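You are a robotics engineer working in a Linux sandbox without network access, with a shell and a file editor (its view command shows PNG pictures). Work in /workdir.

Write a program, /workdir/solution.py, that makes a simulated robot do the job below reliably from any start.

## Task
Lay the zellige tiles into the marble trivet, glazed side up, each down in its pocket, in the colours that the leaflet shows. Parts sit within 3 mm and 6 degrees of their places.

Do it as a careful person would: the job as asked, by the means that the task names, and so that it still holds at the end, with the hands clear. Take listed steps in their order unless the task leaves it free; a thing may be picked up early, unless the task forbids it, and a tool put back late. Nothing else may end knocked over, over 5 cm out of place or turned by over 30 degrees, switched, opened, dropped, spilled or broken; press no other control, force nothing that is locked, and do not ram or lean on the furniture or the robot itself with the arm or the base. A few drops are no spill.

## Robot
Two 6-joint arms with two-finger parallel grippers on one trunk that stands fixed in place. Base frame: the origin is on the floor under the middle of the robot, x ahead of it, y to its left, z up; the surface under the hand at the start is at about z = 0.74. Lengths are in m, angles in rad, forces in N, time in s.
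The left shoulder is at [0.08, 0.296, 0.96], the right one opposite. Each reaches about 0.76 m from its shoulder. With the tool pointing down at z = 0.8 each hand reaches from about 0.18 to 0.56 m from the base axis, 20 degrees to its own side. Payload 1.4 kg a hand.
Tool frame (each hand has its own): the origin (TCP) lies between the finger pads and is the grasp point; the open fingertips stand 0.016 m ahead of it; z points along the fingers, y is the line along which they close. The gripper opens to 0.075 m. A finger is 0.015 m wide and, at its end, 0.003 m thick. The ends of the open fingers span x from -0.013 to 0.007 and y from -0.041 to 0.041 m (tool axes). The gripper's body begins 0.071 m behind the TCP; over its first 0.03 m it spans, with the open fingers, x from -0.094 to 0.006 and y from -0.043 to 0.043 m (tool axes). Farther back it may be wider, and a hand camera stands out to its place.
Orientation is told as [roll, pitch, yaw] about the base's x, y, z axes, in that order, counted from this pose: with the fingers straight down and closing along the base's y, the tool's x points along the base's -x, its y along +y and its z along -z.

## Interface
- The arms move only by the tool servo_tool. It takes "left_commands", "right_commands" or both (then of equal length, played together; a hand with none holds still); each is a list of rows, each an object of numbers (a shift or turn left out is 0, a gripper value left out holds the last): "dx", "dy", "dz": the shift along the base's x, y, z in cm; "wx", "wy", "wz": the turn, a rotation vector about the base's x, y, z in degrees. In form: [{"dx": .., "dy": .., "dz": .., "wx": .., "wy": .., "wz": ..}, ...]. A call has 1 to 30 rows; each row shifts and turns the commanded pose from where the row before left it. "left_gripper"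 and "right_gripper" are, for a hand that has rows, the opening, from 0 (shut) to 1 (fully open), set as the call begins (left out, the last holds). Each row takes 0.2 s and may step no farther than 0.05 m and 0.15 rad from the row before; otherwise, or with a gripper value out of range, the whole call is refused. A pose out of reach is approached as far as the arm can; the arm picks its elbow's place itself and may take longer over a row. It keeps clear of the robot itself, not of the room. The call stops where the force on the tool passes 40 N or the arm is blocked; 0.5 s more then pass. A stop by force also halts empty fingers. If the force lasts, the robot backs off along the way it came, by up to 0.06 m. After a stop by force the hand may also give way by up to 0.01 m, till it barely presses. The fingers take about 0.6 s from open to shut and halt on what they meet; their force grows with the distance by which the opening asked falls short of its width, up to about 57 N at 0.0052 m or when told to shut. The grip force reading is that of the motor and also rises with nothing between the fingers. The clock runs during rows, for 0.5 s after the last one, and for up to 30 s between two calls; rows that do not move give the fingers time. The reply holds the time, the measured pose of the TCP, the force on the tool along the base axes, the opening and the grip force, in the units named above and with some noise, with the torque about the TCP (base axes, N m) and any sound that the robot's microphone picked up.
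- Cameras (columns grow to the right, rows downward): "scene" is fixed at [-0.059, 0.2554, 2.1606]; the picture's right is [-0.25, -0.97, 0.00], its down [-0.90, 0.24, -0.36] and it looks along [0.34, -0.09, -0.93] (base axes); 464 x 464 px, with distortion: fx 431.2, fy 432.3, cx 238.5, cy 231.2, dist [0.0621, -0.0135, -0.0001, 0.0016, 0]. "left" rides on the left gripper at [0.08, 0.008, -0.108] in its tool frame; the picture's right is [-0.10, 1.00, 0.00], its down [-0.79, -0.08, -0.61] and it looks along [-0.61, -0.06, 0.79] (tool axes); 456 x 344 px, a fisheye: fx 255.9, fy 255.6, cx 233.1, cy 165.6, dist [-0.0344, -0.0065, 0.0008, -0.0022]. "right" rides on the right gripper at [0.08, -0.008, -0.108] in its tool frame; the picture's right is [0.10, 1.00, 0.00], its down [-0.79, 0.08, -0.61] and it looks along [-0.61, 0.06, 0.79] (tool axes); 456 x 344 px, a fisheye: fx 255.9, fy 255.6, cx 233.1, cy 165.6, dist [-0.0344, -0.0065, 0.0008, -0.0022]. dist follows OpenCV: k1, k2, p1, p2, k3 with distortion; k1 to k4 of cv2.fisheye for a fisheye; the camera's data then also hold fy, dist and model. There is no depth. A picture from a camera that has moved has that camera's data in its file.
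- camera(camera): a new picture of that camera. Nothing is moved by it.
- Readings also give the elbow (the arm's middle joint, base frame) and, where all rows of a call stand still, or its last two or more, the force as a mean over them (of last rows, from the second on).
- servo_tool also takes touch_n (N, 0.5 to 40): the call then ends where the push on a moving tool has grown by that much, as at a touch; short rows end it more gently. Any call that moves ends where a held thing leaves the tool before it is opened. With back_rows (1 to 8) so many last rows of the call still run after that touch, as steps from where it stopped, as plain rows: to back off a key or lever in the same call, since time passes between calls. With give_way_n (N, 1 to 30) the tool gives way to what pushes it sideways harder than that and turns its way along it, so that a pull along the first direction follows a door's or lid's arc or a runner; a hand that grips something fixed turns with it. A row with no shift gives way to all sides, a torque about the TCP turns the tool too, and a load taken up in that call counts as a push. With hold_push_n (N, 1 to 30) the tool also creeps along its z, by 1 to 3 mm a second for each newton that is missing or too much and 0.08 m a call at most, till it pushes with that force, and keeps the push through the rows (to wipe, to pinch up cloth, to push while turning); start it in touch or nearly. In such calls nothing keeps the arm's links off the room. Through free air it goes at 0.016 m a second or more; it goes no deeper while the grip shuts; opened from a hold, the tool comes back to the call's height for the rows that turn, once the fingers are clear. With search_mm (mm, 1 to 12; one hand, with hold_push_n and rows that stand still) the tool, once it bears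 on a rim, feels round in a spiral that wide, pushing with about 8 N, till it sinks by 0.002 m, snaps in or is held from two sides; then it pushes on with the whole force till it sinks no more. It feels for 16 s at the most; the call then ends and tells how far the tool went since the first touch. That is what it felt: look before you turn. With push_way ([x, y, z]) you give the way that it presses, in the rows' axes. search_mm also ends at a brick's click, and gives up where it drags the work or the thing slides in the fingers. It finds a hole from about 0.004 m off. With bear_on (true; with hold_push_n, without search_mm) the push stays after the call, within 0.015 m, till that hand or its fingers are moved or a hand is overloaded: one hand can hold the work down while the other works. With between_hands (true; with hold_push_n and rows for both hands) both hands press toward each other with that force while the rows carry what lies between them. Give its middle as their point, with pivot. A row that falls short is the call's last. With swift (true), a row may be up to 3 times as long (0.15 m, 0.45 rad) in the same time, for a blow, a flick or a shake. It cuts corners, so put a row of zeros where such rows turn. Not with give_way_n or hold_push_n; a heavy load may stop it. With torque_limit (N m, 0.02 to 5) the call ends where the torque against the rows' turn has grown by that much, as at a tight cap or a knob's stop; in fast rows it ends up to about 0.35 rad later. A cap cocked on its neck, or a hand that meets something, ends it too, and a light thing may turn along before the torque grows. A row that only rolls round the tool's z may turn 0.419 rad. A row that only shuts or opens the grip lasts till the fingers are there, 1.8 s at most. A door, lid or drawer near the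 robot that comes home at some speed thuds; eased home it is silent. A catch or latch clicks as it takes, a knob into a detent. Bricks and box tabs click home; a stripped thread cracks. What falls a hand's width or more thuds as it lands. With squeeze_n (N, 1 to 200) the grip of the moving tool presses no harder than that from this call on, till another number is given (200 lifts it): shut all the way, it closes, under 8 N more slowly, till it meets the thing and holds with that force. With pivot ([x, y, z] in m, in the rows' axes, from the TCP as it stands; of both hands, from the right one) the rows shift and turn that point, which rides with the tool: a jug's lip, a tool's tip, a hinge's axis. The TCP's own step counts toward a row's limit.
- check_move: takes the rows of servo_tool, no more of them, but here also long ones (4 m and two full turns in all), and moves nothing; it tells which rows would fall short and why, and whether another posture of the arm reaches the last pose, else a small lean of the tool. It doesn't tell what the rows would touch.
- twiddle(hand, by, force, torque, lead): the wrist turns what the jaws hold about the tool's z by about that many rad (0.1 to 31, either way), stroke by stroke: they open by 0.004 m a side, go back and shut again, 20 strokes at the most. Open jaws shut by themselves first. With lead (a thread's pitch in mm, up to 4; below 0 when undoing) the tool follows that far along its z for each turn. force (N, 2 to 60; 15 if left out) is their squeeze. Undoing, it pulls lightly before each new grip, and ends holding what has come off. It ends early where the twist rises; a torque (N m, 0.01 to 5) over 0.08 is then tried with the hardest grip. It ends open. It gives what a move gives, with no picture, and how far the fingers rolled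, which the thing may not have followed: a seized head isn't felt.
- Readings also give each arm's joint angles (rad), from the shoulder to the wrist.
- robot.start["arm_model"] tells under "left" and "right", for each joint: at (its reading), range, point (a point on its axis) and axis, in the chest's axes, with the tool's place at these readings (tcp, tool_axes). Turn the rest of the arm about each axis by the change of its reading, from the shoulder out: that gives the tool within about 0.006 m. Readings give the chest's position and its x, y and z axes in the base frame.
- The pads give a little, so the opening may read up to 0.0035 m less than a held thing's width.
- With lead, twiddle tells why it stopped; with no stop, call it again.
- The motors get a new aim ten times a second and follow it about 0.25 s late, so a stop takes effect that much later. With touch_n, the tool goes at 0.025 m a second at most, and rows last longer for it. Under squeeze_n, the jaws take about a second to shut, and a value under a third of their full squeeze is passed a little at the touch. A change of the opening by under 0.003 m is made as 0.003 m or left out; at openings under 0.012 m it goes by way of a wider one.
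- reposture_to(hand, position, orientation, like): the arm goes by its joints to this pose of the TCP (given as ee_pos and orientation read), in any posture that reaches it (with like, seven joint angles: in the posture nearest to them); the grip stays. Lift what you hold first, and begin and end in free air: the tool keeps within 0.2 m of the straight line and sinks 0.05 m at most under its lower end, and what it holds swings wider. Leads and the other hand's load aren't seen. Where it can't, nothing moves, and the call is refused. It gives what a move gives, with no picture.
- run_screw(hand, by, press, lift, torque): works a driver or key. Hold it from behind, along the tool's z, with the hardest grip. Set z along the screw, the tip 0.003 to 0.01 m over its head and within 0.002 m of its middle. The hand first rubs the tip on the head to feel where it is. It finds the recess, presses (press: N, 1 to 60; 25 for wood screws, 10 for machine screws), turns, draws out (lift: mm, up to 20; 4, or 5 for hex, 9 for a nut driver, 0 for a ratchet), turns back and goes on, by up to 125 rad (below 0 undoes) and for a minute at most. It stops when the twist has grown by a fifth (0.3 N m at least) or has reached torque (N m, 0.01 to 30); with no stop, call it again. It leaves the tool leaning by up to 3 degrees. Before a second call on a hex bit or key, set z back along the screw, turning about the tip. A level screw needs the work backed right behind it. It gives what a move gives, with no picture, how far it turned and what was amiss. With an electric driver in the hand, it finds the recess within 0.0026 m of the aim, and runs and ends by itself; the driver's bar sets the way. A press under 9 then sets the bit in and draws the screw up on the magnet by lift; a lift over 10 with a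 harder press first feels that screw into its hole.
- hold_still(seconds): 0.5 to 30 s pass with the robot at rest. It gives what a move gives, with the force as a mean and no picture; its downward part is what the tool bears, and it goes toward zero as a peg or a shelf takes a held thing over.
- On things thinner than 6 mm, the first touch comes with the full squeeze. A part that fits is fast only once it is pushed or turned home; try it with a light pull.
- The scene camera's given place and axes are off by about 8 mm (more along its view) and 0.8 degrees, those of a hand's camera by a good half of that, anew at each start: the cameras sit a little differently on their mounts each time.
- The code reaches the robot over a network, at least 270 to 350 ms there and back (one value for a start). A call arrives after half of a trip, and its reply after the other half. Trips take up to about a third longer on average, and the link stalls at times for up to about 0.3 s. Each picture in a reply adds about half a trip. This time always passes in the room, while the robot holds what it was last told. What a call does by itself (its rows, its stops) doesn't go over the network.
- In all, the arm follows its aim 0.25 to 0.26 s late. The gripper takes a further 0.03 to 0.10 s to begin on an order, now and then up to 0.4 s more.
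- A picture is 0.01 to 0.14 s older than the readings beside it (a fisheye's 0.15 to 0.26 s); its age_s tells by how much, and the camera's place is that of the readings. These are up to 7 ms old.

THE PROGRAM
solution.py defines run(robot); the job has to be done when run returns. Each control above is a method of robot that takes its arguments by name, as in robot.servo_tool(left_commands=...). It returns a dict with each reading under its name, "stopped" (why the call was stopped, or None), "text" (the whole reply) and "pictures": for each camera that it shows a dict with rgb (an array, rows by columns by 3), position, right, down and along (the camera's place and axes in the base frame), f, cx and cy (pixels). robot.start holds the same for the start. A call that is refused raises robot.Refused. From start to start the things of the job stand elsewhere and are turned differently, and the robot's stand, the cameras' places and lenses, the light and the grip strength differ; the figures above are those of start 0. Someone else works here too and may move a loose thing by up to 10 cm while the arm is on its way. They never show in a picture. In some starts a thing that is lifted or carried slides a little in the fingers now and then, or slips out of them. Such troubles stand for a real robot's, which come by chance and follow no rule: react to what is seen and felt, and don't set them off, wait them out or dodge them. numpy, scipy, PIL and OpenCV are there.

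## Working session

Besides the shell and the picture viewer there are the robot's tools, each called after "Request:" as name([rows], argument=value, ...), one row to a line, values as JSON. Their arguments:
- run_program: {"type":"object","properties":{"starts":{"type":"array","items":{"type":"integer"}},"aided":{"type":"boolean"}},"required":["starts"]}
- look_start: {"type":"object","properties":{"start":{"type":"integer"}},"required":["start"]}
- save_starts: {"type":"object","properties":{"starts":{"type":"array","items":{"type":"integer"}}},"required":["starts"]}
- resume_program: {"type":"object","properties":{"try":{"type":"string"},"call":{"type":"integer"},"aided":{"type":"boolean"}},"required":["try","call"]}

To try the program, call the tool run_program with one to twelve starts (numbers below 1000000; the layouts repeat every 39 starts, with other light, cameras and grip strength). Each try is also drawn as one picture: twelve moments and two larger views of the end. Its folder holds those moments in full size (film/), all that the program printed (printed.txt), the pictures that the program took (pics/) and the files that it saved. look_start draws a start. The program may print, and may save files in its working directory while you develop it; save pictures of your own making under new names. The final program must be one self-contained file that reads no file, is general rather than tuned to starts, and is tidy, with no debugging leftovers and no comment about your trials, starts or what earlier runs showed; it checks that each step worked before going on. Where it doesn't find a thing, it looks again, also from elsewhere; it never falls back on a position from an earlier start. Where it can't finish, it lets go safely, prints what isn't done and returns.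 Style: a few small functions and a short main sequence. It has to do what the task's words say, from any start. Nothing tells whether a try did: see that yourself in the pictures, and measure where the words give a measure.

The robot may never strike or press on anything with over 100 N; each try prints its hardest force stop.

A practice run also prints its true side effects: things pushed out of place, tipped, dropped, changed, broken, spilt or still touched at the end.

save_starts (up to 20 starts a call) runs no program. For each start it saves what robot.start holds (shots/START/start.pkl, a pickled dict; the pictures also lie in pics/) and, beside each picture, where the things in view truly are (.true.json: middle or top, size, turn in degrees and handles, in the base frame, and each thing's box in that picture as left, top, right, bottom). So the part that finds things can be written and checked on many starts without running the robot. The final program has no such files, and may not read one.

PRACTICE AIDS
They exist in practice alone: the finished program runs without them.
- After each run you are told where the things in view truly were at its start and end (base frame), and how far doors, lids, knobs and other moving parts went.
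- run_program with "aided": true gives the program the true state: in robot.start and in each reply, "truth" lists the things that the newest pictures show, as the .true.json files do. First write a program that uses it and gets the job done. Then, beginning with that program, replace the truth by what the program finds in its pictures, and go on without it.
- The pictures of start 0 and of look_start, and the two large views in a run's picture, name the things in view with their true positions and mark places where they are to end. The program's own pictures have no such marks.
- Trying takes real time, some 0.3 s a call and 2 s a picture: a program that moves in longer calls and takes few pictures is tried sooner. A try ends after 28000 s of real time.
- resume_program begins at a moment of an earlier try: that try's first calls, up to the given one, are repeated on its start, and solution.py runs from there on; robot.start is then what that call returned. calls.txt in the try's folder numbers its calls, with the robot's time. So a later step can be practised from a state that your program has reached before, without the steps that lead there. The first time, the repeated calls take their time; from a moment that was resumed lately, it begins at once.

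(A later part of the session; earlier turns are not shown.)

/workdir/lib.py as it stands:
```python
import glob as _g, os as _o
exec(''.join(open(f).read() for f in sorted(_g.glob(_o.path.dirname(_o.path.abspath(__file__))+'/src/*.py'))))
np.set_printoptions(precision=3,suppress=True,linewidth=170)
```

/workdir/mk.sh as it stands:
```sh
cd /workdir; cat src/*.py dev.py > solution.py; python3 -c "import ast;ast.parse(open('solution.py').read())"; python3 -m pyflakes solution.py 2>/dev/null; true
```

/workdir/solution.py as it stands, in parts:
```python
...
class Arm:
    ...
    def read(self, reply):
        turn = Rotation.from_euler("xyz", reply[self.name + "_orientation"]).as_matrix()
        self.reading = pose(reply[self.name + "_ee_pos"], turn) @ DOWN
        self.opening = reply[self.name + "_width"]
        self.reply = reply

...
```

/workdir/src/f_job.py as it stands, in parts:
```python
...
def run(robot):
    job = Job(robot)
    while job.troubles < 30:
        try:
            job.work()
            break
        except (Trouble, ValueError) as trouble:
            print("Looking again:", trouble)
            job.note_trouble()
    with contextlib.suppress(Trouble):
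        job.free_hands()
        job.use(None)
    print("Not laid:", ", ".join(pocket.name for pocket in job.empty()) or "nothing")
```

View /workdir/v/a.png

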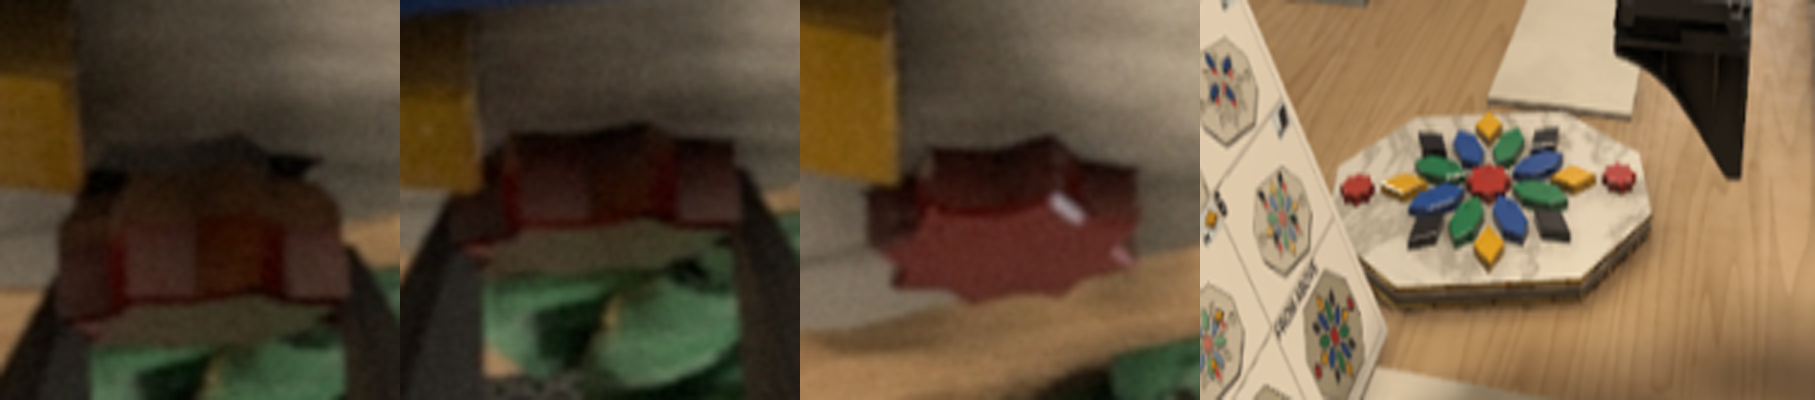

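```bash
cd /workdir; sed -i 's/except (Trouble, ValueError) as trouble:/except (Trouble, ValueError, cv2.error) as trouble:/' src/f_job.py; cat src/*.py > solution.py; python3 -m pyflakes solution.py; python3 -c "import ast;ast.parse(open('solution.py').read());print('ok')"; wc -l solution.py; grep -n 'open(\|pickle\|truth\|print(' solution.py; grep -n '#' solution.py | grep -v -- '-----' | cut -c1-190; awk 'length>130' solution.py | wc -l; ls runs | sed 's/.*start//' | sort -n | uniq | tr '\n' ' '; cp solution.py old/final_v11.py
```

```text
ok
1507 solution.py
1502:            print("Looking again:", trouble)
1507:    print("Not laid:", ", ".join(pocket.name for pocket in job.empty()) or "nothing")
109:THICK, PROUD = 17 * MM, 9.5 * MM  # a tile's height, and how far it stands out when it is laid
110:# The lines round a tile, as inset and depth: its top, the end of the glaze, where the foot draws in, its bottom.
135:# A tile that lies upside down counts as a shape of its own, whose face is the bare foot.
141:# The leaflet's steps: shape, colour, and the pockets' distance from the middle and angles from the long axis.
203:        self.grain = np.float32(np.dstack([grain.real, grain.imag]))  # edges as doubled angles; strong ones of length 1
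369:# For each glaze and the bare clay, the mix of log red, green and blue that is lower on it than around it.
619:OVERRUN = np.array([0.04, 0.04, 0.15, 0.11, 0.04, 0.12])  # how far a correction may take the joints beyond these
621:TRAVEL_Z = 0.805  # of the fingertips
659:        self.give = 0.7 * MM  # how much higher than read the fingers are when they bear on something
885:# The ways to hold each shape: the hand's heading on the tile, the width between the fingers, and whether that is firm.
925:        self.bite = (8 if shape in SHAPES else 13) * MM  # how far the fingers reach down the tile's sides
926:        self.hold = tips_at((0, 0, -self.bite), heading, lean)  # the tool in the tile's frame
979:HOVER = 11 * MM  # over its seat, a tile is then just clear of the marble
1009:    touch[:2, 3] += 33 * MM * max(0, grip.lean - 0.5) * touch[:2, 0]  # fingers that lean far slide ahead as they bear
1014:    if grip.arm.reply[grip.arm.name + "_contact_force"][2] < 4:  # friction in the joints may pass for a touch
1119:        if not sunk and miss[2] > 1.5 * MM:  # it stands on the marble, which tells its distance from the camera
1134:# Where the marble can be held between its rim and an empty pocket: the place, the hand's heading, and the width.
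1138:PATIENCE = 7  # setbacks in a row after which a kind of tile is given up
1432:        step[1] += 0.4 * overhang * step_to(self.trivet_at_first, goal)[5]  # in a turn, the far end drags
0
0 1 2 3 6 7 8 9 10 11 14 15 20 21 24 25 28 30 31 32 33 37 38 40 41 43 44 45 47 51 52 53 55 56 57 58 60 61 62 63 64 65 66 68 82 86 91 
python3.13: No module named pyflakes
```

```bash
cd /workdir; python3 - <<'E'
import ast,re,collections
s=open('solution.py').read(); t=ast.parse(s)
names=collections.Counter(re.findall(r'[A-Za-z_]\w*',s))
defs=[]
for n in ast.walk(t):
    if isinstance(n,(ast.FunctionDef,ast.ClassDef)): defs.append(n.name)
    if isinstance(n,ast.Name) and isinstance(n.ctx,ast.Store): defs.append(n.id)
    if isinstance(n,ast.Attribute) and isinstance(n.ctx,ast.Store): defs.append(n.attr)
    if isinstance(n,ast.alias): defs.append(n.asname or n.name)
print('unused:',[d for d in set(defs) if names[d]<2])
print('longest functions:',sorted(((n.end_lineno-n.lineno+1,n.name) for n in ast.walk(t) if isinstance(n,ast.FunctionDef)),reverse=True)[:6])
E
```

```text
unused: ['run']
longest functions: [(26, 'pick'), (25, 'advance'), (23, 'fit_edges'), (22, 'glaze_spots'), (21, 'calibrate'), (20, 'study_trivet')]
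```

Request:
run_program(starts=[124,126,127,132,148,149,151,152,153,118,145,154])

```text
start 124: the program ran to its end; ended at 1958 s after 852 calls; force stops 0; side effects: none; picture: runs/037_start124/film.png
truly, at the start (base frame, m): marble trivet middle [0.55, 0.097, 0.75], turned 177.0 degrees; large star tile middle [0.465, 0.5, 0.756], turned -93.0 degrees; petal tile middle [0.385, 0.58, 0.756], turned 40.0 degrees; diamond tile middle [0.455, 0.4, 0.756], turned 111.0 degrees; petal tile middle [0.533, 0.6, 0.756], turned -90.0 degrees; diamond tile middle [0.533, -0.24, 0.756], turned -87.0 degrees; petal tile middle [0.397, 0.4, 0.756], turned -87.0 degrees; diamond tile middle [0.465, -0.14, 0.756], turned -87.0 degrees; petal tile middle [0.533, 0.4, 0.756], turned -93.0 degrees; diamond tile middle [0.465, 0.6, 0.756], turned -87.0 degrees; petal tile middle [0.465, -0.24, 0.756], turned -93.0 degrees; diamond tile middle [0.465, -0.34, 0.756], turned -90.0 degrees; petal tile middle [0.533, -0.14, 0.756], turned -90.0 degrees; diamond tile middle [0.276, 0.473, 0.748], turned 123.0 degrees; petal tile middle [0.295, -0.169, 0.748], turned 118.0 degrees; diamond tile middle [0.533, 0.5, 0.756], turned -87.0 degrees
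truly, at the end (base frame, m): marble trivet middle [0.524, 0.098, 0.75], turned -162.0 degrees; large star tile middle [0.524, 0.098, 0.761], turned -118.0 degrees; petal tile middle [0.573, 0.139, 0.761], turned 40.0 degrees; diamond tile middle [0.494, 0.192, 0.761], turned 108.0 degrees; petal tile middle [0.589, 0.092, 0.761], turned 176.0 degrees; diamond tile middle [0.436, 0.143, 0.761], turned -26.0 degrees; petal tile middle [0.483, 0.145, 0.761], turned 131.0 degrees; diamond tile middle [0.556, 0.003, 0.761], turned -73.0 degrees; petal tile middle [0.529, 0.161, 0.761], turned 86.0 degrees; diamond tile middle [0.613, 0.052, 0.761], turned 154.0 degrees; petal tile middle [0.566, 0.049, 0.761], turned 131.0 degrees; diamond tile middle [0.431, 0.067, 0.761], turned 19.0 degrees; petal tile middle [0.52, 0.035, 0.76], turned -94.0 degrees; diamond tile middle [0.568, 0.185, 0.761], turned 63.0 degrees; petal tile middle [0.477, 0.056, 0.761], turned 41.0 degrees; diamond tile middle [0.618, 0.129, 0.761], turned -161.0 degrees
Looking again: the blue petal is not felt where it was
Looking again: stopped in row 4 (right hand): the held thing left the tool; the commanded pose is now the measured one
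Not laid: nothing

start 126: the program ran to its end; ended at 1700 s after 720 calls; force stops 0; side effects: none; picture: runs/037_start126/film.png
truly, at the start (base frame, m): marble trivet middle [0.493, 0.015, 0.75], turned 1.0 degrees; large star tile middle [0.465, 0.4, 0.756], turned -93.0 degrees; petal tile middle [0.397, 0.5, 0.756], turned -93.0 degrees; diamond tile middle [0.379, 0.419, 0.756], turned -165.0 degrees; petal tile middle [0.533, 0.5, 0.756], turned -90.0 degrees; diamond tile middle [0.533, -0.34, 0.756], turned -87.0 degrees; petal tile middle [0.399, 0.291, 0.756], turned 114.0 degrees; diamond tile middle [0.465, -0.24, 0.756], turned -87.0 degrees; petal tile middle [0.504, 0.294, 0.756], turned -152.0 degrees; diamond tile middle [0.465, 0.5, 0.756], turned -87.0 degrees; petal tile middle [0.438, -0.346, 0.756], turned 8.0 degrees; diamond tile middle [0.465, -0.44, 0.756], turned -90.0 degrees; petal tile middle [0.533, -0.24, 0.756], turned -90.0 degrees; diamond tile middle [0.268, 0.384, 0.748], turned 55.0 degrees; petal tile middle [0.294, -0.295, 0.748], turned 55.0 degrees; diamond tile middle [0.533, 0.4, 0.756], turned -87.0 degrees
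truly, at the end (base frame, m): marble trivet middle [0.469, 0.013, 0.75], turned 21.0 degrees; large star tile middle [0.469, 0.013, 0.761], turned -158.0 degrees; petal tile middle [0.424, 0.06, 0.761], turned 133.0 degrees; diamond tile middle [0.433, 0.105, 0.761], turned 111.0 degrees; petal tile middle [0.533, 0.011, 0.761], turned 179.0 degrees; diamond tile middle [0.559, -0.026, 0.761], turned -24.0 degrees; petal tile middle [0.514, 0.058, 0.761], turned -136.0 degrees; diamond tile middle [0.505, -0.08, 0.761], turned -68.0 degrees; petal tile middle [0.47, 0.077, 0.761], turned 89.0 degrees; diamond tile middle [0.509, 0.104, 0.761], turned -114.0 degrees; petal tile middle [0.423, -0.03, 0.76], turned 43.0 degrees; diamond tile middle [0.375, -0.023, 0.76], turned 21.0 degrees; petal tile middle [0.405, 0.016, 0.761], turned 179.0 degrees; diamond tile middle [0.377, 0.054, 0.761], turned -24.0 degrees; petal tile middle [0.512, -0.032, 0.761], turned 134.0 degrees; diamond tile middle [0.561, 0.049, 0.761], turned -159.0 degrees
Looking again: the green petal is not felt where it was
Not laid: nothing

start 127: the program ran to its end; ended at 2081 s after 927 calls; force stops 0; side effects: none; picture: runs/037_start127/film.png
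truly, at the start (base frame, m): marble trivet middle [0.56, -0.02, 0.75], turned -78.0 degrees; large star tile middle [0.515, 0.35, 0.756], turned -93.0 degrees; petal tile middle [0.426, 0.46, 0.756], turned 152.0 degrees; diamond tile middle [0.393, 0.346, 0.753], turned 1.0 degrees; petal tile middle [0.583, 0.45, 0.756], turned -90.0 degrees; diamond tile middle [0.583, -0.39, 0.756], turned -87.0 degrees; petal tile middle [0.385, 0.264, 0.752], turned 178.0 degrees; diamond tile middle [0.515, -0.29, 0.756], turned -87.0 degrees; petal tile middle [0.583, 0.25, 0.756], turned -93.0 degrees; diamond tile middle [0.515, 0.45, 0.756], turned -87.0 degrees; petal tile middle [0.515, -0.39, 0.756], turned -93.0 degrees; diamond tile middle [0.512, -0.47, 0.756], turned 158.0 degrees; petal tile middle [0.583, -0.29, 0.756], turned -90.0 degrees; diamond tile middle [0.515, 0.25, 0.756], turned -90.0 degrees; petal tile middle [0.343, -0.354, 0.748], turned 15.0 degrees; diamond tile middle [0.583, 0.35, 0.756], turned -87.0 degrees
truly, at the end (base frame, m): marble trivet middle [0.538, -0.021, 0.75], turned -79.0 degrees; large star tile middle [0.539, -0.021, 0.761], turned -124.0 degrees; petal tile middle [0.575, -0.075, 0.761], turned 124.0 degrees; diamond tile middle [0.519, 0.075, 0.761], turned -80.0 degrees; petal tile middle [0.476, -0.009, 0.761], turned 168.0 degrees; diamond tile middle [0.62, -0.076, 0.761], turned -34.0 degrees; petal tile middle [0.503, 0.032, 0.761], turned 123.0 degrees; diamond tile middle [0.557, -0.118, 0.76], turned -79.0 degrees; petal tile middle [0.526, -0.083, 0.761], turned -100.0 degrees; diamond tile middle [0.594, 0.061, 0.761], turned -124.0 degrees; petal tile middle [0.592, 0.014, 0.761], turned 34.0 degrees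; diamond tile middle [0.442, -0.04, 0.761], turned -169.0 degrees; petal tile middle [0.551, 0.042, 0.761], turned -101.0 degrees; diamond tile middle [0.455, 0.034, 0.76], turned -34.0 degrees; petal tile middle [0.486, -0.056, 0.761], turned 34.0 degrees; diamond tile middle [0.636, -0.002, 0.761], turned -169.0 degrees
Looking again: the red large star is not where it seemed to be
Looking again: stopped in row 4 (left hand): the held thing left the tool; the commanded pose is now the measured one
Looking again: stopped in row 6 (right hand): the held thing left the tool; the commanded pose is now the measured one
Not laid: nothing

start 132: the program ran to its end; ended at 2534 s after 1107 calls; force stops 0; side effects: none; picture: runs/037_start132/film.png
truly, at the start (base frame, m): marble trivet middle [0.515, -0.087, 0.75], turned 169.0 degrees; large star tile middle [0.565, 0.3, 0.756], turned -93.0 degrees; petal tile middle [0.486, 0.348, 0.756], turned -52.0 degrees; diamond tile middle [0.346, 0.204, 0.748], turned -33.0 degrees; petal tile middle [0.633, 0.4, 0.756], turned -90.0 degrees; diamond tile middle [0.629, -0.464, 0.756], turned 8.0 degrees; petal tile middle [0.488, 0.249, 0.756], turned 95.0 degrees; diamond tile middle [0.565, -0.34, 0.756], turned -87.0 degrees; petal tile middle [0.485, 0.116, 0.748], turned 179.0 degrees; diamond tile middle [0.565, 0.4, 0.756], turned -87.0 degrees; petal tile middle [0.565, -0.44, 0.756], turned -93.0 degrees; diamond tile middle [0.565, -0.54, 0.756], turned -90.0 degrees; petal tile middle [0.633, -0.34, 0.756], turned -90.0 degrees; diamond tile middle [0.378, 0.32, 0.748], turned -160.0 degrees; petal tile middle [0.415, -0.378, 0.748], turned -123.0 degrees; diamond tile middle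 [0.633, 0.3, 0.756], turned -87.0 degrees
truly, at the end (base frame, m): marble trivet middle [0.494, -0.088, 0.75], turned 168.0 degrees; large star tile middle [0.494, -0.088, 0.761], turned -101.0 degrees; petal tile middle [0.432, -0.1, 0.761], turned 11.0 degrees; diamond tile middle [0.398, -0.068, 0.761], turned -12.0 degrees; petal tile middle [0.547, -0.123, 0.761], turned 146.0 degrees; diamond tile middle [0.576, -0.033, 0.761], turned 32.0 degrees; petal tile middle [0.481, -0.026, 0.761], turned 102.0 degrees; diamond tile middle [0.474, -0.185, 0.761], turned -102.0 degrees; petal tile middle [0.441, -0.052, 0.761], turned 145.0 degrees; diamond tile middle [0.411, -0.142, 0.761], turned -147.0 degrees; petal tile middle [0.505, -0.15, 0.761], turned -80.0 degrees; diamond tile middle [0.591, -0.108, 0.761], turned -13.0 degrees; petal tile middle [0.458, -0.14, 0.761], turned 55.0 degrees; diamond tile middle [0.44, -0.005, 0.761], turned 124.0 degrees; petal tile middle [0.557, -0.075, 0.761], turned -170.0 degrees; diamond tile middle [0.513, 0.009, 0.761], turned -102.0 degrees
Looking again: stopped in row 4 (left hand): the held thing left the tool; the commanded pose is now the measured one
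Looking again: the green petal is not where it seemed to be
Looking again: stopped in row 8 (left hand): the held thing left the tool; the commanded pose is now the measured one
Looking again: stopped in row 14 (right hand): the held thing left the tool; the commanded pose is now the measured one
Looking again: the bare overturned petal is not where it seemed to be
Looking again: the green petal is not where it seemed to be
Looking again: the bare overturned petal is not where it seemed to be
Looking again: no loose green petal was found
Looking again: no loose green petal was found
Looking again: the yellow diamond at 270 degrees does not lie in its pocket
Not laid: green petal at 247.5 degrees

start 148: the program ran to its end; ended at 1725 s after 746 calls; force stops 0; side effects: none; picture: runs/037_start148/film.png
truly, at the start (base frame, m): marble trivet middle [0.51, -0.07, 0.75], turned -78.0 degrees; large star tile middle [0.318, 0.202, 0.748], turned -6.0 degrees; petal tile middle [0.381, 0.391, 0.756], turned -101.0 degrees; diamond tile middle [0.358, 0.303, 0.754], turned 88.0 degrees; petal tile middle [0.533, 0.4, 0.756], turned -90.0 degrees; diamond tile middle [0.533, -0.44, 0.756], turned -87.0 degrees; petal tile middle [0.428, 0.278, 0.756], turned 140.0 degrees; diamond tile middle [0.465, -0.34, 0.756], turned -87.0 degrees; petal tile middle [0.533, 0.2, 0.756], turned -93.0 degrees; diamond tile middle [0.465, 0.4, 0.756], turned -87.0 degrees; petal tile middle [0.465, -0.44, 0.756], turned -93.0 degrees; diamond tile middle [0.466, -0.573, 0.756], turned -71.0 degrees; petal tile middle [0.533, -0.34, 0.756], turned -90.0 degrees; diamond tile middle [0.406, 0.186, 0.756], turned -20.0 degrees; petal tile middle [0.383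, -0.425, 0.756], turned 180.0 degrees; diamond tile middle [0.533, 0.3, 0.756], turned -87.0 degrees
truly, at the end (base frame, m): marble trivet middle [0.51, -0.07, 0.75], turned -78.0 degrees; large star tile middle [0.51, -0.071, 0.761], turned 57.0 degrees; petal tile middle [0.474, -0.018, 0.761], turned 124.0 degrees; diamond tile middle [0.413, -0.091, 0.761], turned 11.0 degrees; petal tile middle [0.522, -0.007, 0.761], turned 79.0 degrees; diamond tile middle [0.455, -0.154, 0.761], turned 57.0 degrees; petal tile middle [0.547, -0.123, 0.761], turned 125.0 degrees; diamond tile middle [0.53, -0.167, 0.761], turned -78.0 degrees; petal tile middle [0.447, -0.058, 0.761], turned -11.0 degrees; diamond tile middle [0.426, -0.017, 0.761], turned 147.0 degrees; petal tile middle [0.457, -0.106, 0.761], turned 34.0 degrees; diamond tile middle [0.608, -0.049, 0.761], turned 12.0 degrees; petal tile middle [0.498, -0.133, 0.761], turned -101.0 degrees; diamond tile middle [0.564, 0.013, 0.761], turned 57.0 degrees; petal tile middle [0.563, -0.033, 0.761], turned -145.0 degrees; diamond tile middle [0.489, 0.028, 0.761], turned -78.0 degrees
Looking again: the red large star is not felt where it was
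Looking again: the left hand does not hold the red large star
Not laid: nothing

start 149: the program ran to its end; ended at 1624 s after 717 calls; force stops 0; side effects: none; picture: runs/037_start149/film.png
truly, at the start (base frame, m): marble trivet middle [0.508, 0.011, 0.75], turned -179.0 degrees; large star tile middle [0.461, 0.357, 0.756], turned 102.0 degrees; petal tile middle [0.397, 0.5, 0.756], turned -93.0 degrees; diamond tile middle [0.352, 0.421, 0.752], turned -67.0 degrees; petal tile middle [0.533, 0.5, 0.756], turned -90.0 degrees; diamond tile middle [0.524, -0.373, 0.756], turned 6.0 degrees; petal tile middle [0.397, 0.3, 0.756], turned -87.0 degrees; diamond tile middle [0.477, -0.255, 0.756], turned 117.0 degrees; petal tile middle [0.514, 0.27, 0.756], turned -180.0 degrees; diamond tile middle [0.473, 0.474, 0.756], turned 147.0 degrees; petal tile middle [0.465, -0.34, 0.756], turned -93.0 degrees; diamond tile middle [0.465, -0.44, 0.756], turned -90.0 degrees; petal tile middle [0.533, -0.24, 0.756], turned -90.0 degrees; diamond tile middle [0.269, 0.305, 0.748], turned 117.0 degrees; petal tile middle [0.298, -0.332, 0.748], turned 61.0 degrees; diamond tile middle [0.534, 0.354, 0.756], turned 81.0 degrees
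truly, at the end (base frame, m): marble trivet middle [0.476, 0.011, 0.75], turned -179.0 degrees; large star tile middle [0.476, 0.011, 0.761], turned 93.0 degrees; petal tile middle [0.502, -0.049, 0.761], turned 113.0 degrees; diamond tile middle [0.475, 0.11, 0.761], turned -89.0 degrees; petal tile middle [0.536, -0.013, 0.76], turned 158.0 degrees; diamond tile middle [0.547, -0.058, 0.761], turned -45.0 degrees; petal tile middle [0.451, 0.069, 0.761], turned -67.0 degrees; diamond tile middle [0.378, 0.011, 0.76], turned -179.0 degrees; petal tile middle [0.417, 0.036, 0.761], turned 158.0 degrees; diamond tile middle [0.406, 0.081, 0.761], turned 136.0 degrees; petal tile middle [0.535, 0.036, 0.761], turned 23.0 degrees; diamond tile middle [0.478, -0.088, 0.761], turned -90.0 degrees; petal tile middle [0.452, -0.049, 0.761], turned -112.0 degrees; diamond tile middle [0.545, 0.081, 0.761], turned 45.0 degrees; petal tile middle [0.418, -0.014, 0.761], turned 24.0 degrees; diamond tile middle [0.576, 0.012, 0.761], turned 1.0 degrees
Looking again: the black diamond is not seen where it was
Not laid: nothing

start 151: the program ran to its end; ended at 1804 s after 774 calls; force stops 0; side effects: none; picture: runs/037_start151/film.png
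truly, at the start (base frame, m): marble trivet middle [0.464, 0.003, 0.75], turned 168.0 degrees; large star tile middle [0.465, 0.4, 0.756], turned -93.0 degrees; petal tile middle [0.368, 0.499, 0.756], turned -46.0 degrees; diamond tile middle [0.353, 0.397, 0.754], turned -7.0 degrees; petal tile middle [0.518, 0.463, 0.756], turned -4.0 degrees; diamond tile middle [0.533, -0.34, 0.756], turned -87.0 degrees; petal tile middle [0.297, 0.283, 0.748], turned 63.0 degrees; diamond tile middle [0.465, -0.24, 0.756], turned -87.0 degrees; petal tile middle [0.528, 0.253, 0.756], turned -75.0 degrees; diamond tile middle [0.438, 0.474, 0.756], turned -90.0 degrees; petal tile middle [0.445, -0.351, 0.756], turned -93.0 degrees; diamond tile middle [0.465, -0.44, 0.756], turned -90.0 degrees; petal tile middle [0.533, -0.24, 0.756], turned -90.0 degrees; diamond tile middle [0.463, 0.314, 0.756], turned -67.0 degrees; petal tile middle [0.302, -0.318, 0.748], turned -8.0 degrees; diamond tile middle [0.533, 0.4, 0.756], turned -87.0 degrees
truly, at the end (base frame, m): marble trivet middle [0.464, 0.003, 0.75], turned 168.0 degrees; large star tile middle [0.464, 0.003, 0.761], turned -146.0 degrees; petal tile middle [0.528, 0.015, 0.761], turned 10.0 degrees; diamond tile middle [0.485, 0.101, 0.761], turned -102.0 degrees; petal tile middle [0.411, 0.04, 0.761], turned -34.0 degrees; diamond tile middle [0.519, -0.081, 0.761], turned -57.0 degrees; petal tile middle [0.452, 0.066, 0.761], turned -79.0 degrees; diamond tile middle [0.444, -0.095, 0.761], turned -102.0 degrees; petal tile middle [0.501, 0.056, 0.761], turned 56.0 degrees; diamond tile middle [0.548, 0.057, 0.761], turned -148.0 degrees; petal tile middle [0.401, -0.009, 0.761], turned 10.0 degrees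; diamond tile middle [0.56, -0.017, 0.761], turned -12.0 degrees; petal tile middle [0.428, -0.05, 0.761], turned -125.0 degrees; diamond tile middle [0.411, 0.086, 0.761], turned -57.0 degrees; petal tile middle [0.476, -0.061, 0.761], turned 100.0 degrees; diamond tile middle [0.368, 0.024, 0.761], turned 168.0 degrees
Looking again: the red small star at 180 degrees does not lie in its pocket
Not laid: nothing

start 152: the program ran to its end; ended at 1865 s after 827 calls; force stops 0; side effects: none; picture: runs/037_start152/film.png
truly, at the start (base frame, m): marble trivet middle [0.56, 0.03, 0.75], turned -78.0 degrees; large star tile middle [0.486, 0.422, 0.756], turned -172.0 degrees; petal tile middle [0.411, 0.499, 0.756], turned 31.0 degrees; diamond tile middle [0.304, 0.314, 0.748], turned 126.0 degrees; petal tile middle [0.583, 0.5, 0.756], turned -90.0 degrees; diamond tile middle [0.583, -0.34, 0.756], turned -87.0 degrees; petal tile middle [0.447, 0.3, 0.756], turned -87.0 degrees; diamond tile middle [0.515, -0.24, 0.756], turned -87.0 degrees; petal tile middle [0.583, 0.3, 0.756], turned -93.0 degrees; diamond tile middle [0.497, 0.499, 0.756], turned 29.0 degrees; petal tile middle [0.515, -0.34, 0.756], turned -93.0 degrees; diamond tile middle [0.515, -0.44, 0.756], turned -90.0 degrees; petal tile middle [0.572, -0.234, 0.756], turned -82.0 degrees; diamond tile middle [0.518, 0.318, 0.756], turned 113.0 degrees; petal tile middle [0.384, -0.339, 0.748], turned -74.0 degrees; diamond tile middle [0.583, 0.4, 0.756], turned -87.0 degrees
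truly, at the end (base frame, m): marble trivet middle [0.524, 0.027, 0.75], turned -79.0 degrees; large star tile middle [0.525, 0.028, 0.761], turned 146.0 degrees; petal tile middle [0.488, 0.08, 0.761], turned -57.0 degrees; diamond tile middle [0.505, 0.124, 0.761], turned 101.0 degrees; petal tile middle [0.536, 0.089, 0.761], turned 79.0 degrees; diamond tile middle [0.606, -0.027, 0.761], turned -33.0 degrees; petal tile middle [0.56, -0.027, 0.761], turned -56.0 degrees; diamond tile middle [0.544, -0.069, 0.761], turned -79.0 degrees; petal tile middle [0.462, 0.04, 0.761], turned 168.0 degrees; diamond tile middle [0.579, 0.11, 0.761], turned 57.0 degrees; petal tile middle [0.578, 0.063, 0.761], turned 34.0 degrees; diamond tile middle [0.426, 0.008, 0.761], turned 12.0 degrees; petal tile middle [0.588, 0.014, 0.761], turned -11.0 degrees; diamond tile middle [0.443, 0.082, 0.761], turned 146.0 degrees; petal tile middle [0.47, -0.008, 0.761], turned 35.0 degrees; diamond tile middle [0.623, 0.047, 0.761], turned -169.0 degrees
Not laid: nothing

start 153: the program ran to its end; ended at 1580 s after 668 calls; force stops 0; side effects: none; picture: runs/037_start153/film.png
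truly, at the start (base frame, m): marble trivet middle [0.459, -0.059, 0.75], turned 175.0 degrees; large star tile middle [0.465, 0.35, 0.756], turned -93.0 degrees; petal tile middle [0.369, 0.464, 0.756], turned 25.0 degrees; diamond tile middle [0.221, 0.282, 0.748], turned -20.0 degrees; petal tile middle [0.533, 0.45, 0.756], turned -90.0 degrees; diamond tile middle [0.533, -0.39, 0.756], turned -87.0 degrees; petal tile middle [0.311, 0.288, 0.748], turned -73.0 degrees; diamond tile middle [0.433, -0.328, 0.756], turned 14.0 degrees; petal tile middle [0.533, 0.25, 0.756], turned -93.0 degrees; diamond tile middle [0.505, 0.149, 0.748], turned -119.0 degrees; petal tile middle [0.466, -0.415, 0.756], turned 134.0 degrees; diamond tile middle [0.465, -0.49, 0.756], turned -90.0 degrees; petal tile middle [0.533, -0.29, 0.756], turned -90.0 degrees; diamond tile middle [0.465, 0.25, 0.756], turned -90.0 degrees; petal tile middle [0.311, -0.365, 0.748], turned -58.0 degrees; diamond tile middle [0.533, 0.35, 0.756], turned -87.0 degrees
truly, at the end (base frame, m): marble trivet middle [0.459, -0.059, 0.75], turned 175.0 degrees; large star tile middle [0.459, -0.059, 0.761], turned -139.0 degrees; petal tile middle [0.398, -0.078, 0.761], turned 17.0 degrees; diamond tile middle [0.359, -0.05, 0.761], turned -5.0 degrees; petal tile middle [0.516, -0.088, 0.761], turned 152.0 degrees; diamond tile middle [0.382, -0.123, 0.761], turned 40.0 degrees; petal tile middle [0.44, 0.003, 0.761], turned -73.0 degrees; diamond tile middle [0.45, -0.159, 0.761], turned 85.0 degrees; petal tile middle [0.402, -0.029, 0.76], turned -28.0 degrees; diamond tile middle [0.536, 0.004, 0.761], turned -141.0 degrees; petal tile middle [0.52, -0.04, 0.761], turned -163.0 degrees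; diamond tile middle [0.558, -0.068, 0.761], turned -5.0 degrees; petal tile middle [0.489, -0.003, 0.761], turned -118.0 degrees; diamond tile middle [0.395, 0.017, 0.761], turned -50.0 degrees; petal tile middle [0.477, -0.12, 0.761], turned 106.0 degrees; diamond tile middle [0.468, 0.04, 0.761], turned -95.0 degrees
Looking again: the black diamond is not where it seemed to be
Not laid: nothing

start 118: the program ran to its end; ended at 2596 s after 1087 calls; force stops 0; side effects: none; picture: runs/037_start118/film.png
truly, at the start (base frame, m): marble trivet middle [0.56, 0.08, 0.75], turned -78.0 degrees; large star tile middle [0.515, 0.45, 0.756], turned -93.0 degrees; petal tile middle [0.404, 0.51, 0.754], turned -57.0 degrees; diamond tile middle [0.313, 0.426, 0.748], turned -68.0 degrees; petal tile middle [0.583, 0.55, 0.756], turned -90.0 degrees; diamond tile middle [0.583, -0.29, 0.756], turned -87.0 degrees; petal tile middle [0.503, 0.348, 0.756], turned -61.0 degrees; diamond tile middle [0.515, -0.19, 0.756], turned -87.0 degrees; petal tile middle [0.583, 0.35, 0.756], turned -93.0 degrees; diamond tile middle [0.515, 0.55, 0.756], turned -87.0 degrees; petal tile middle [0.515, -0.29, 0.756], turned -93.0 degrees; diamond tile middle [0.515, -0.39, 0.756], turned -90.0 degrees; petal tile middle [0.583, -0.19, 0.756], turned -90.0 degrees; diamond tile middle [0.329, 0.332, 0.748], turned -94.0 degrees; petal tile middle [0.447, -0.242, 0.756], turned -90.0 degrees; diamond tile middle [0.583, 0.45, 0.756], turned -87.0 degrees
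truly, at the end (base frame, m): marble trivet middle [0.514, 0.076, 0.75], turned -91.0 degrees; large star tile middle [0.514, 0.076, 0.761], turned -136.0 degrees; petal tile middle [0.49, 0.136, 0.76], turned 112.0 degrees; diamond tile middle [0.515, 0.175, 0.761], turned -91.0 degrees; petal tile middle [0.572, 0.05, 0.761], turned 156.0 degrees; diamond tile middle [0.583, 0.005, 0.761], turned -45.0 degrees; petal tile middle [0.533, 0.28, 0.748], turned -17.0 degrees; diamond tile middle [0.513, -0.023, 0.761], turned -91.0 degrees; petal tile middle [0.454, 0.101, 0.761], turned 156.0 degrees; diamond tile middle [0.584, 0.144, 0.761], turned -136.0 degrees; petal tile middle [0.574, 0.1, 0.761], turned -158.0 degrees; diamond tile middle [0.416, 0.077, 0.761], turned -1.0 degrees; petal tile middle [0.489, 0.018, 0.761], turned -113.0 degrees; diamond tile middle [0.445, 0.147, 0.761], turned -46.0 degrees; petal tile middle [0.455, 0.052, 0.761], turned -158.0 degrees; diamond tile middle [0.613, 0.074, 0.761], turned 179.0 degrees
Looking again: stopped in row 9 (left hand): the held thing left the tool; the commanded pose is now the measured one
Looking again: the left hand does not hold the blue petal
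Looking again: the blue petal stood on its side
Looking again: the blue petal stood on its side
Looking again: the left hand does not hold the blue petal
Looking again: the blue petal cannot be moved
Looking again: stopped in row 3 (right hand): the held thing left the tool; the commanded pose is now the measured one
Looking again: stopped in row 4 (left hand): the held thing left the tool; the commanded pose is now the measured one
Not laid: blue petal at 202.5 degrees

start 145: the program ran to its end; ended at 5268 s after 2343 calls; force stops 0; side effects: none; picture: runs/037_start145/film.png
truly, at the start (base frame, m): marble trivet middle [0.478, -0.075, 0.75], turned 4.0 degrees; large star tile middle [0.465, 0.3, 0.756], turned -93.0 degrees; petal tile middle [0.36, 0.364, 0.754], turned -90.0 degrees; diamond tile middle [0.3, 0.249, 0.748], turned -97.0 degrees; petal tile middle [0.533, 0.4, 0.756], turned -90.0 degrees; diamond tile middle [0.533, -0.44, 0.756], turned -87.0 degrees; petal tile middle [0.397, 0.2, 0.756], turned -87.0 degrees; diamond tile middle [0.48, -0.335, 0.756], turned 105.0 degrees; petal tile middle [0.533, 0.2, 0.756], turned -93.0 degrees; diamond tile middle [0.441, 0.395, 0.756], turned -177.0 degrees; petal tile middle [0.465, -0.44, 0.756], turned -93.0 degrees; diamond tile middle [0.456, -0.57, 0.756], turned 107.0 degrees; petal tile middle [0.533, -0.34, 0.756], turned -90.0 degrees; diamond tile middle [0.465, 0.2, 0.756], turned -90.0 degrees; petal tile middle [0.299, -0.375, 0.748], turned -3.0 degrees; diamond tile middle [0.486, 0.11, 0.748], turned -176.0 degrees
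truly, at the end (base frame, m): marble trivet middle [0.478, -0.075, 0.75], turned 4.0 degrees; large star tile middle [0.478, -0.076, 0.76], turned -176.0 degrees; petal tile middle [0.449, -0.017, 0.76], turned 116.0 degrees; diamond tile middle [0.472, 0.024, 0.761], turned -85.0 degrees; petal tile middle [0.417, -0.055, 0.761], turned 162.0 degrees; diamond tile middle [0.553, -0.141, 0.761], turned -41.0 degrees; petal tile middle [0.507, -0.133, 0.761], turned -64.0 degrees; diamond tile middle [0.484, -0.175, 0.761], turned 94.0 degrees; petal tile middle [0.54, -0.096, 0.761], turned -19.0 degrees; diamond tile middle [0.544, 0.0, 0.761], turned -131.0 degrees; petal tile middle [0.536, -0.046, 0.761], turned 26.0 degrees; diamond tile middle [0.402, -0.539, 0.763], turned 58.0 degrees; petal tile middle [0.457, -0.135, 0.761], turned -108.0 degrees; diamond tile middle [0.403, -0.009, 0.761], turned -41.0 degrees; petal tile middle [0.42, -0.104, 0.761], turned 26.0 degrees; diamond tile middle [0.38, -0.082, 0.761], turned -176.0 degrees
Looking again: the green petal at 247.5 degrees does not go down into its pocket
Looking again: the yellow diamond is not where it seemed to be
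Looking again: the yellow diamond is not felt where it was
Looking again: the yellow diamond is not seen where it was
Looking again: the yellow diamond is not seen where it was
Looking again: the yellow diamond is not felt where it was
Looking again: no loose yellow diamond was found
Looking again: no loose yellow diamond was found
Looking again: no loose yellow diamond was found
Looking again: the black diamond at 225 degrees does not go down into its pocket
Looking again: the black diamond at 315 degrees does not go down into its pocket
Looking again: the black diamond at 315 degrees does not go down into its pocket
Looking again: the black diamond is not felt where it was
Looking again: the trivet is not where it was
Looking again: the black diamond is not seen where it was
Looking again: the black diamond at 225 degrees does not go down into its pocket
Looking again: the red small star is not seen where it was
Looking again: the red small star at 180 degrees does not go down into its pocket
Looking again: the red small star is not where it seemed to be
Looking again: the red small star is not seen where it was
Looking again: the red small star is not seen where it was
Looking again: the red small star is not seen where it was
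Looking again: the red small star is not seen where it was
Looking again: the trivet is not where it was
Looking again: the trivet is not where it was
Looking again: the red small star is not seen where it was
Not laid: yellow diamond at 0 degrees, red small star at 0 degrees

start 154: the program ran to its end; ended at 2185 s after 936 calls; force stops 0; side effects: none; picture: runs/037_start154/film.png
truly, at the start (base frame, m): marble trivet middle [0.51, 0.03, 0.75], turned -78.0 degrees; large star tile middle [0.465, 0.4, 0.756], turned -93.0 degrees; petal tile middle [0.376, 0.496, 0.756], turned 15.0 degrees; diamond tile middle [0.346, 0.281, 0.754], turned -83.0 degrees; petal tile middle [0.533, 0.5, 0.756], turned -90.0 degrees; diamond tile middle [0.533, -0.34, 0.756], turned -87.0 degrees; petal tile middle [0.265, 0.319, 0.748], turned -85.0 degrees; diamond tile middle [0.465, -0.24, 0.756], turned -87.0 degrees; petal tile middle [0.533, 0.3, 0.756], turned -93.0 degrees; diamond tile middle [0.465, 0.5, 0.756], turned -87.0 degrees; petal tile middle [0.465, -0.34, 0.756], turned -93.0 degrees; diamond tile middle [0.465, -0.44, 0.756], turned -90.0 degrees; petal tile middle [0.533, -0.24, 0.756], turned -90.0 degrees; diamond tile middle [0.457, 0.309, 0.756], turned 84.0 degrees; petal tile middle [0.304, -0.243, 0.748], turned -169.0 degrees; diamond tile middle [0.533, 0.4, 0.756], turned -87.0 degrees
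truly, at the end (base frame, m): marble trivet middle [0.51, 0.03, 0.75], turned -78.0 degrees; large star tile middle [0.511, 0.03, 0.761], turned -123.0 degrees; petal tile middle [0.547, -0.024, 0.761], turned -55.0 degrees; diamond tile middle [0.489, 0.128, 0.761], turned -78.0 degrees; petal tile middle [0.574, 0.018, 0.761], turned 170.0 degrees; diamond tile middle [0.594, -0.025, 0.761], turned -34.0 degrees; petal tile middle [0.474, 0.082, 0.761], turned 125.0 degrees; diamond tile middle [0.53, -0.066, 0.761], turned -78.0 degrees; petal tile middle [0.522, 0.094, 0.761], turned -100.0 degrees; diamond tile middle [0.565, 0.114, 0.761], turned -123.0 degrees; petal tile middle [0.564, 0.067, 0.761], turned -145.0 degrees; diamond tile middle [0.413, 0.01, 0.761], turned 12.0 degrees; petal tile middle [0.499, -0.033, 0.761], turned 80.0 degrees; diamond tile middle [0.427, 0.083, 0.761], turned -32.0 degrees; petal tile middle [0.458, -0.006, 0.761], turned -145.0 degrees; diamond tile middle [0.608, 0.051, 0.761], turned -168.0 degrees
Looking again: the blue petal is not where it seemed to be
Looking again: stopped in row 1 (right hand): the held thing left the tool; the commanded pose is now the measured one
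Looking again: stopped in row 1 (right hand): the held thing left the tool; the commanded pose is now the measured one
Looking again: the yellow diamond stood on its side
Looking again: stopped in row 4 (left hand): the held thing left the tool; the commanded pose is now the measured one
Not laid: nothing
```

```bash
cd /workdir; ls runs/037_start145 runs/037_start145/pics | head -20; ls runs/037_start145/pics | wc -l; head -c 1500 runs/037_start145/calls.txt; cat runs/037_start145/printed.txt | head -5
```

```text
runs/037_start145:
calls.txt
film
film.png
pics
printed.txt
solution.py

runs/037_start145/pics:
000_left.json
000_left.png
000_right.json
000_right.png
000_scene.json
000_scene.png
005_left.json
005_left.png
009_left.json
009_left.png
012_left.json
1570
1 1.6 s reposture_to
2 3.0 s reposture_to
3 8.5 s servo_tool
4 8.8 s camera
5 14.9 s servo_tool
6 18.3 s servo_tool
7 18.6 s camera
8 24.7 s servo_tool
9 25.0 s camera
10 30.9 s servo_tool
11 34.4 s servo_tool
12 34.7 s camera
13 40.5 s servo_tool
14 42.8 s servo_tool
15 43.1 s camera
16 49.0 s servo_tool
17 52.2 s servo_tool
18 52.6 s camera
19 58.6 s servo_tool
20 59.0 s camera
21 66.2 s servo_tool
22 70.4 s servo_tool
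23 76.6 s servo_tool
24 76.9 s camera
25 83.8 s servo_tool
26 84.1 s camera
27 89.3 s servo_tool
28 89.7 s camera
29 95.5 s servo_tool
30 98.6 s servo_tool
31 98.9 s camera
32 104.8 s servo_tool
33 109.8 s servo_tool
34 110.2 s camera
35 117.0 s servo_tool
36 117.3 s camera
37 126.2 s servo_tool
38 128.6 s servo_tool
39 132.7 s servo_tool
40 133.0 s camera
41 137.5 s servo_tool
42 137.8 s camera
43 141.3 s servo_tool
44 141.6 s camera
45 146.8 s servo_tool
46 147.2 s camera
47 150.6 s servo_tool
48 151.0 s camera
49 155.4 s servo_tool
50 155.7 s camera
51 160.6 s servo_tool
52 164.4 s servo_tool
53 164.8 s camera
54 169.2 s servo_tool
55 169.6 s camera
56 173.0 s servo_tool
57 173.3 s camera
58 178.6 s servo_tool
59 178.9 s camera
60 182.4 s servo_tool
61 182.7 s camera
62 187.2 s servo_tool
63 187.5 s camera
64 196.1 s servo_tool
65 201.8 s servo_tool
66 202.1 s camera
67 206.8 s servo_tool
68 208.5 s servo_tool
69 211.3 s servo_tool
70 212.6 s servo_tool
71 214.2 s servo_tool
72 216.7 s servo_tool
73 217.0 s camera
74 219.3 s servo_tool
75 221.7 s servo_tooLooking again: the green petal at 247.5 degrees does not go down into its pocket
Looking again: the yellow diamond is not where it seemed to be
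Looking again: the yellow diamond is not felt where it was
Looking again: the yellow diamond is not seen where it was
Looking again: the yellow diamond is not seen where it was
```

View /workdir/runs/037_start145/film.png

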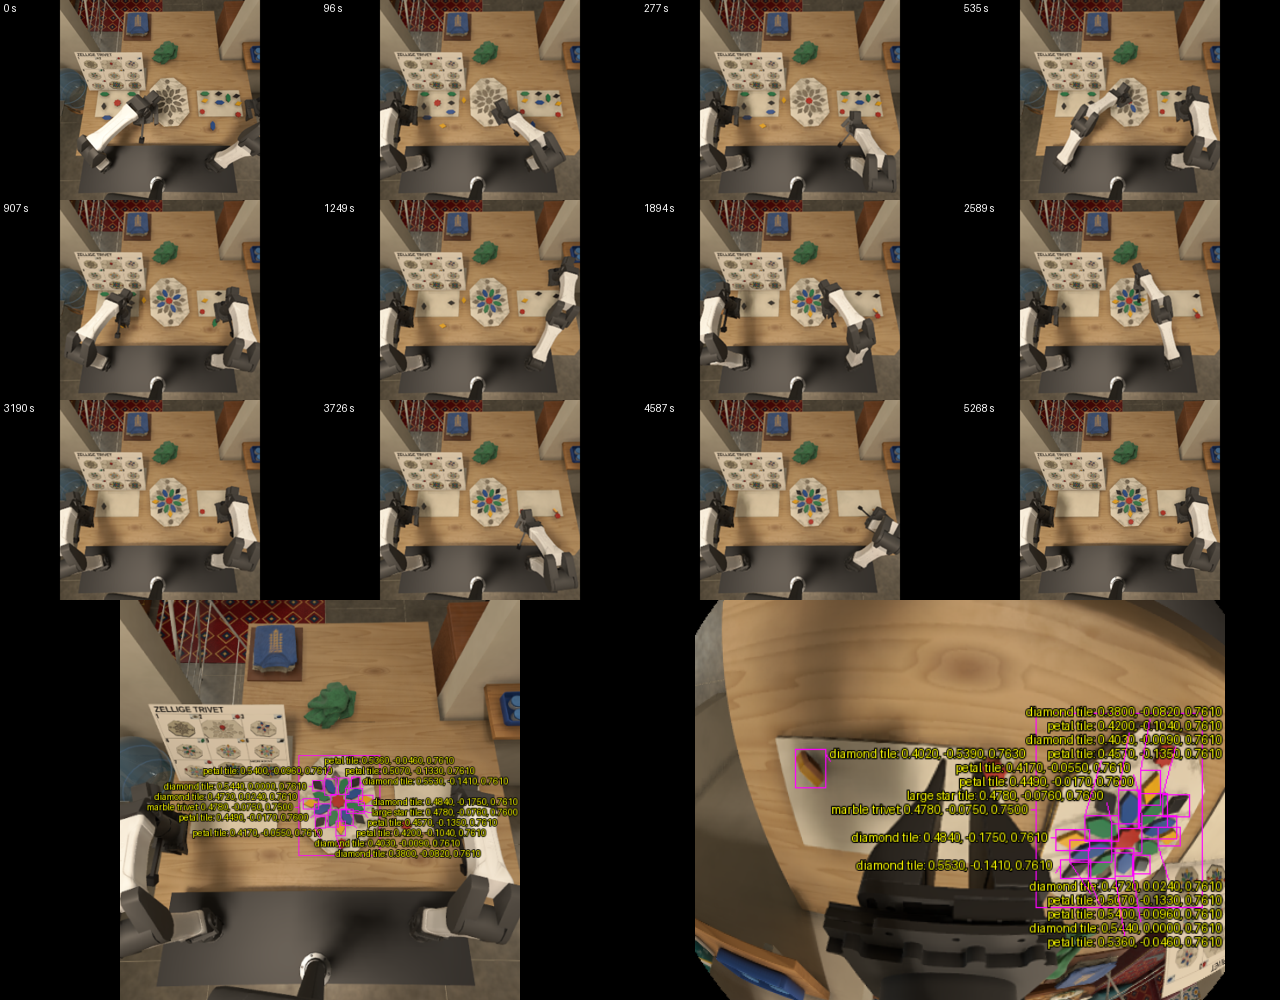

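View /workdir/runs/037_start132/film.png

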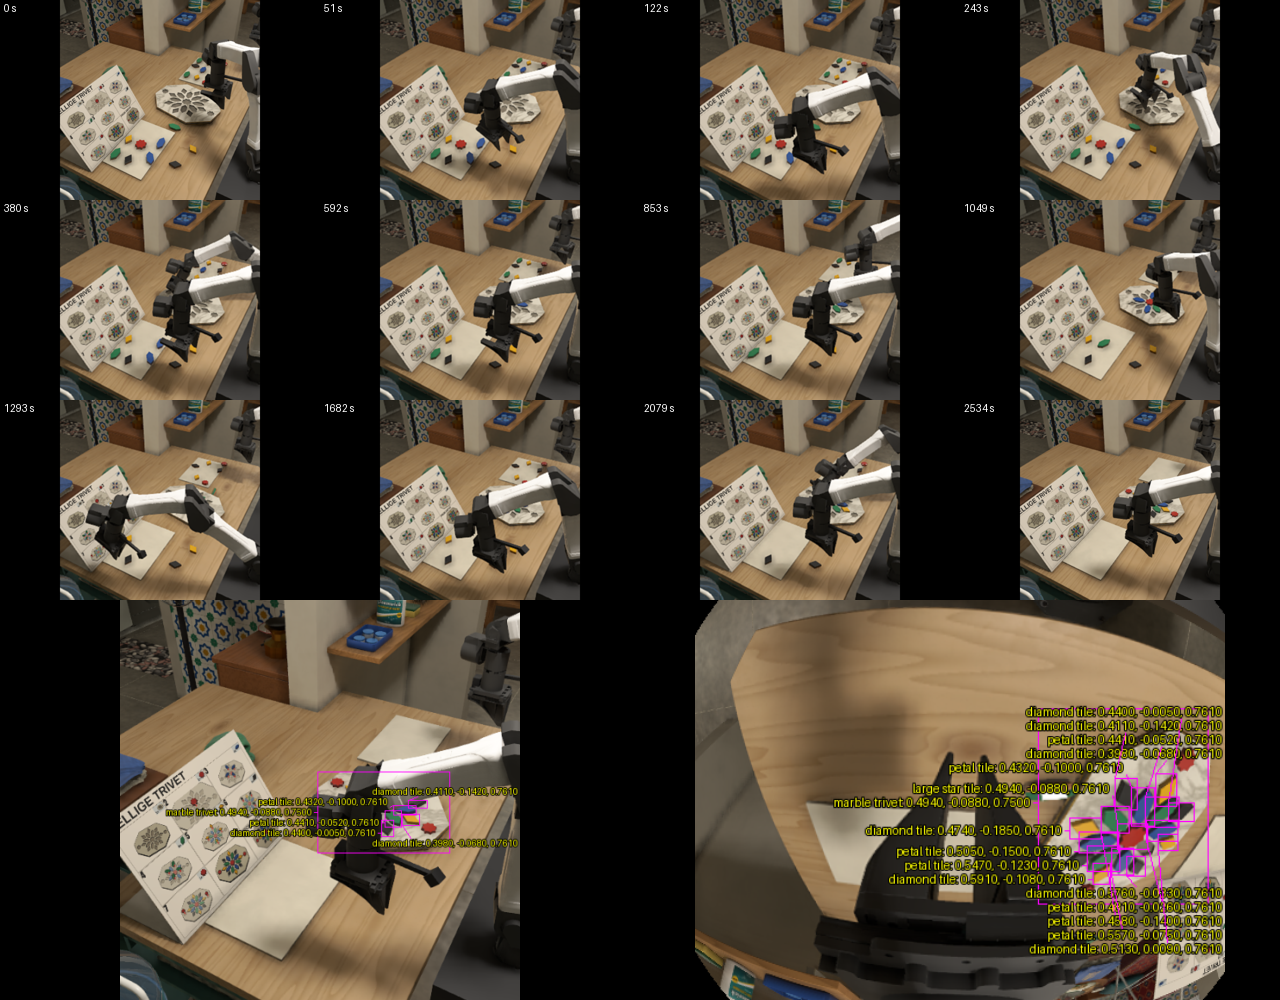

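```bash
cd /workdir; sh mk.sh; cat off.py; cat runs/037_start145/pics/009_left.json
```

```text
from lib import *
import pickle
U=np.array([1e3]*3+[1/DEG]*3)
np.set_printoptions(precision=1,suppress=True,linewidth=200)
def load(run):
    return pickle.load(open(f'runs/{run}/log.pkl','rb'))
def mkview(d):
    v=View(d['lens'],d['white']); v.camera=d['camera']; v.reading=d['reading']; v.opening=d['opening']; hide_hand(v,d['tool'],d['opening']); v.d=d; return v
def P(T): return f"{T[:3,3]*1e3} y{yaw_of(T)/DEG:.0f} t{tilt_of(T)/DEG:.0f}"
def crop(v,shape,Ts,size=70,k=4,img=None,gain=1):
    c=v.pixels(Ts[0][:3,3]); img=v.lens['rgb'] if img is None else img
    M=np.array([[k,0,k*(size/2-c[0])],[0,k,k*(size/2-c[1])]]); im=cv2.warpAffine(np.clip(np.float32(img)*gain,0,255).astype(np.uint8),M,(size*k,size*k),flags=cv2.INTER_CUBIC)
    if im.ndim==2: im=np.dstack([im]*3)
    for T,col in zip(Ts,[(255,255,255),(255,0,255),(0,255,255)]):
        for p in (v.pixels(apply(T,silhouette(shape,T,v)[:,0]))-c+size/2)*k: cv2.circle(im,(int(round(p[0])),int(round(p[1]))),1,col,-1)
    return im
def sheet(ims,n,f='v/a.png'):
    ims=list(ims); ims+=[ims[0]*0]*(-len(ims)%n); cv2.imwrite(f,np.vstack([np.hstack(ims[i:i+n]) for i in range(0,len(ims),n)])[...,::-1])
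_load=load
def load(run):
    L,V=_load(run)
    for d in V:
        if d['lens']['rgb'].ndim!=3: d['lens']['rgb']=cv2.imdecode(d['lens']['rgb'],1)
    return L,V
DATA=['016_start28']+[f'017_start{s}' for s in (0,11,14,21,30,31,37,38)]
def true_trivet(d):
    t=[t for t in d['truth'] if 'trivet' in t['name']][0]; return level(np.array(t['centre'])+(0,0,.01),t['yaw']*DEG)
def crop(v,shape,Ts,size=130,k=2,gain=1,foot=True):
    c=v.pixels(apply(Ts[0],(0,0,-.006))); img=np.float32(v.lens['rgb'])*gain
    M=np.array([[k,0,k*(size/2-c[0])],[0,k,k*(size/2-c[1])]]); im=cv2.warpAffine(np.clip(img,0,255).astype(np.uint8),M,(size*k,size*k),flags=cv2.INTER_CUBIC)
    for T,col in zip(Ts,[(0,255,255),(255,0,255),(255,255,255)]):
        for p in (v.pixels(apply(T,lines_in_sight(v,shape,T,foot)[:,0]))-c+size/2)*k: cv2.circle(im,(int(round(p[0])),int(round(p[1]))),k//3,col,-1)
    return im
{"position": [0.2863, -0.1517, 0.9042], "right": [-0.3933, 0.9182, 0.0462], "down": [0.3889, 0.1206, 0.9134], "along": [0.8331, 0.3772, -0.4045], "f": 255.9, "cx": 233.1, "cy": 165.6, "fy": 255.6, "dist": [-0.0344, -0.0065, 0.0008, -0.0022], "model": "fisheye", "age_s": 0.205}
```

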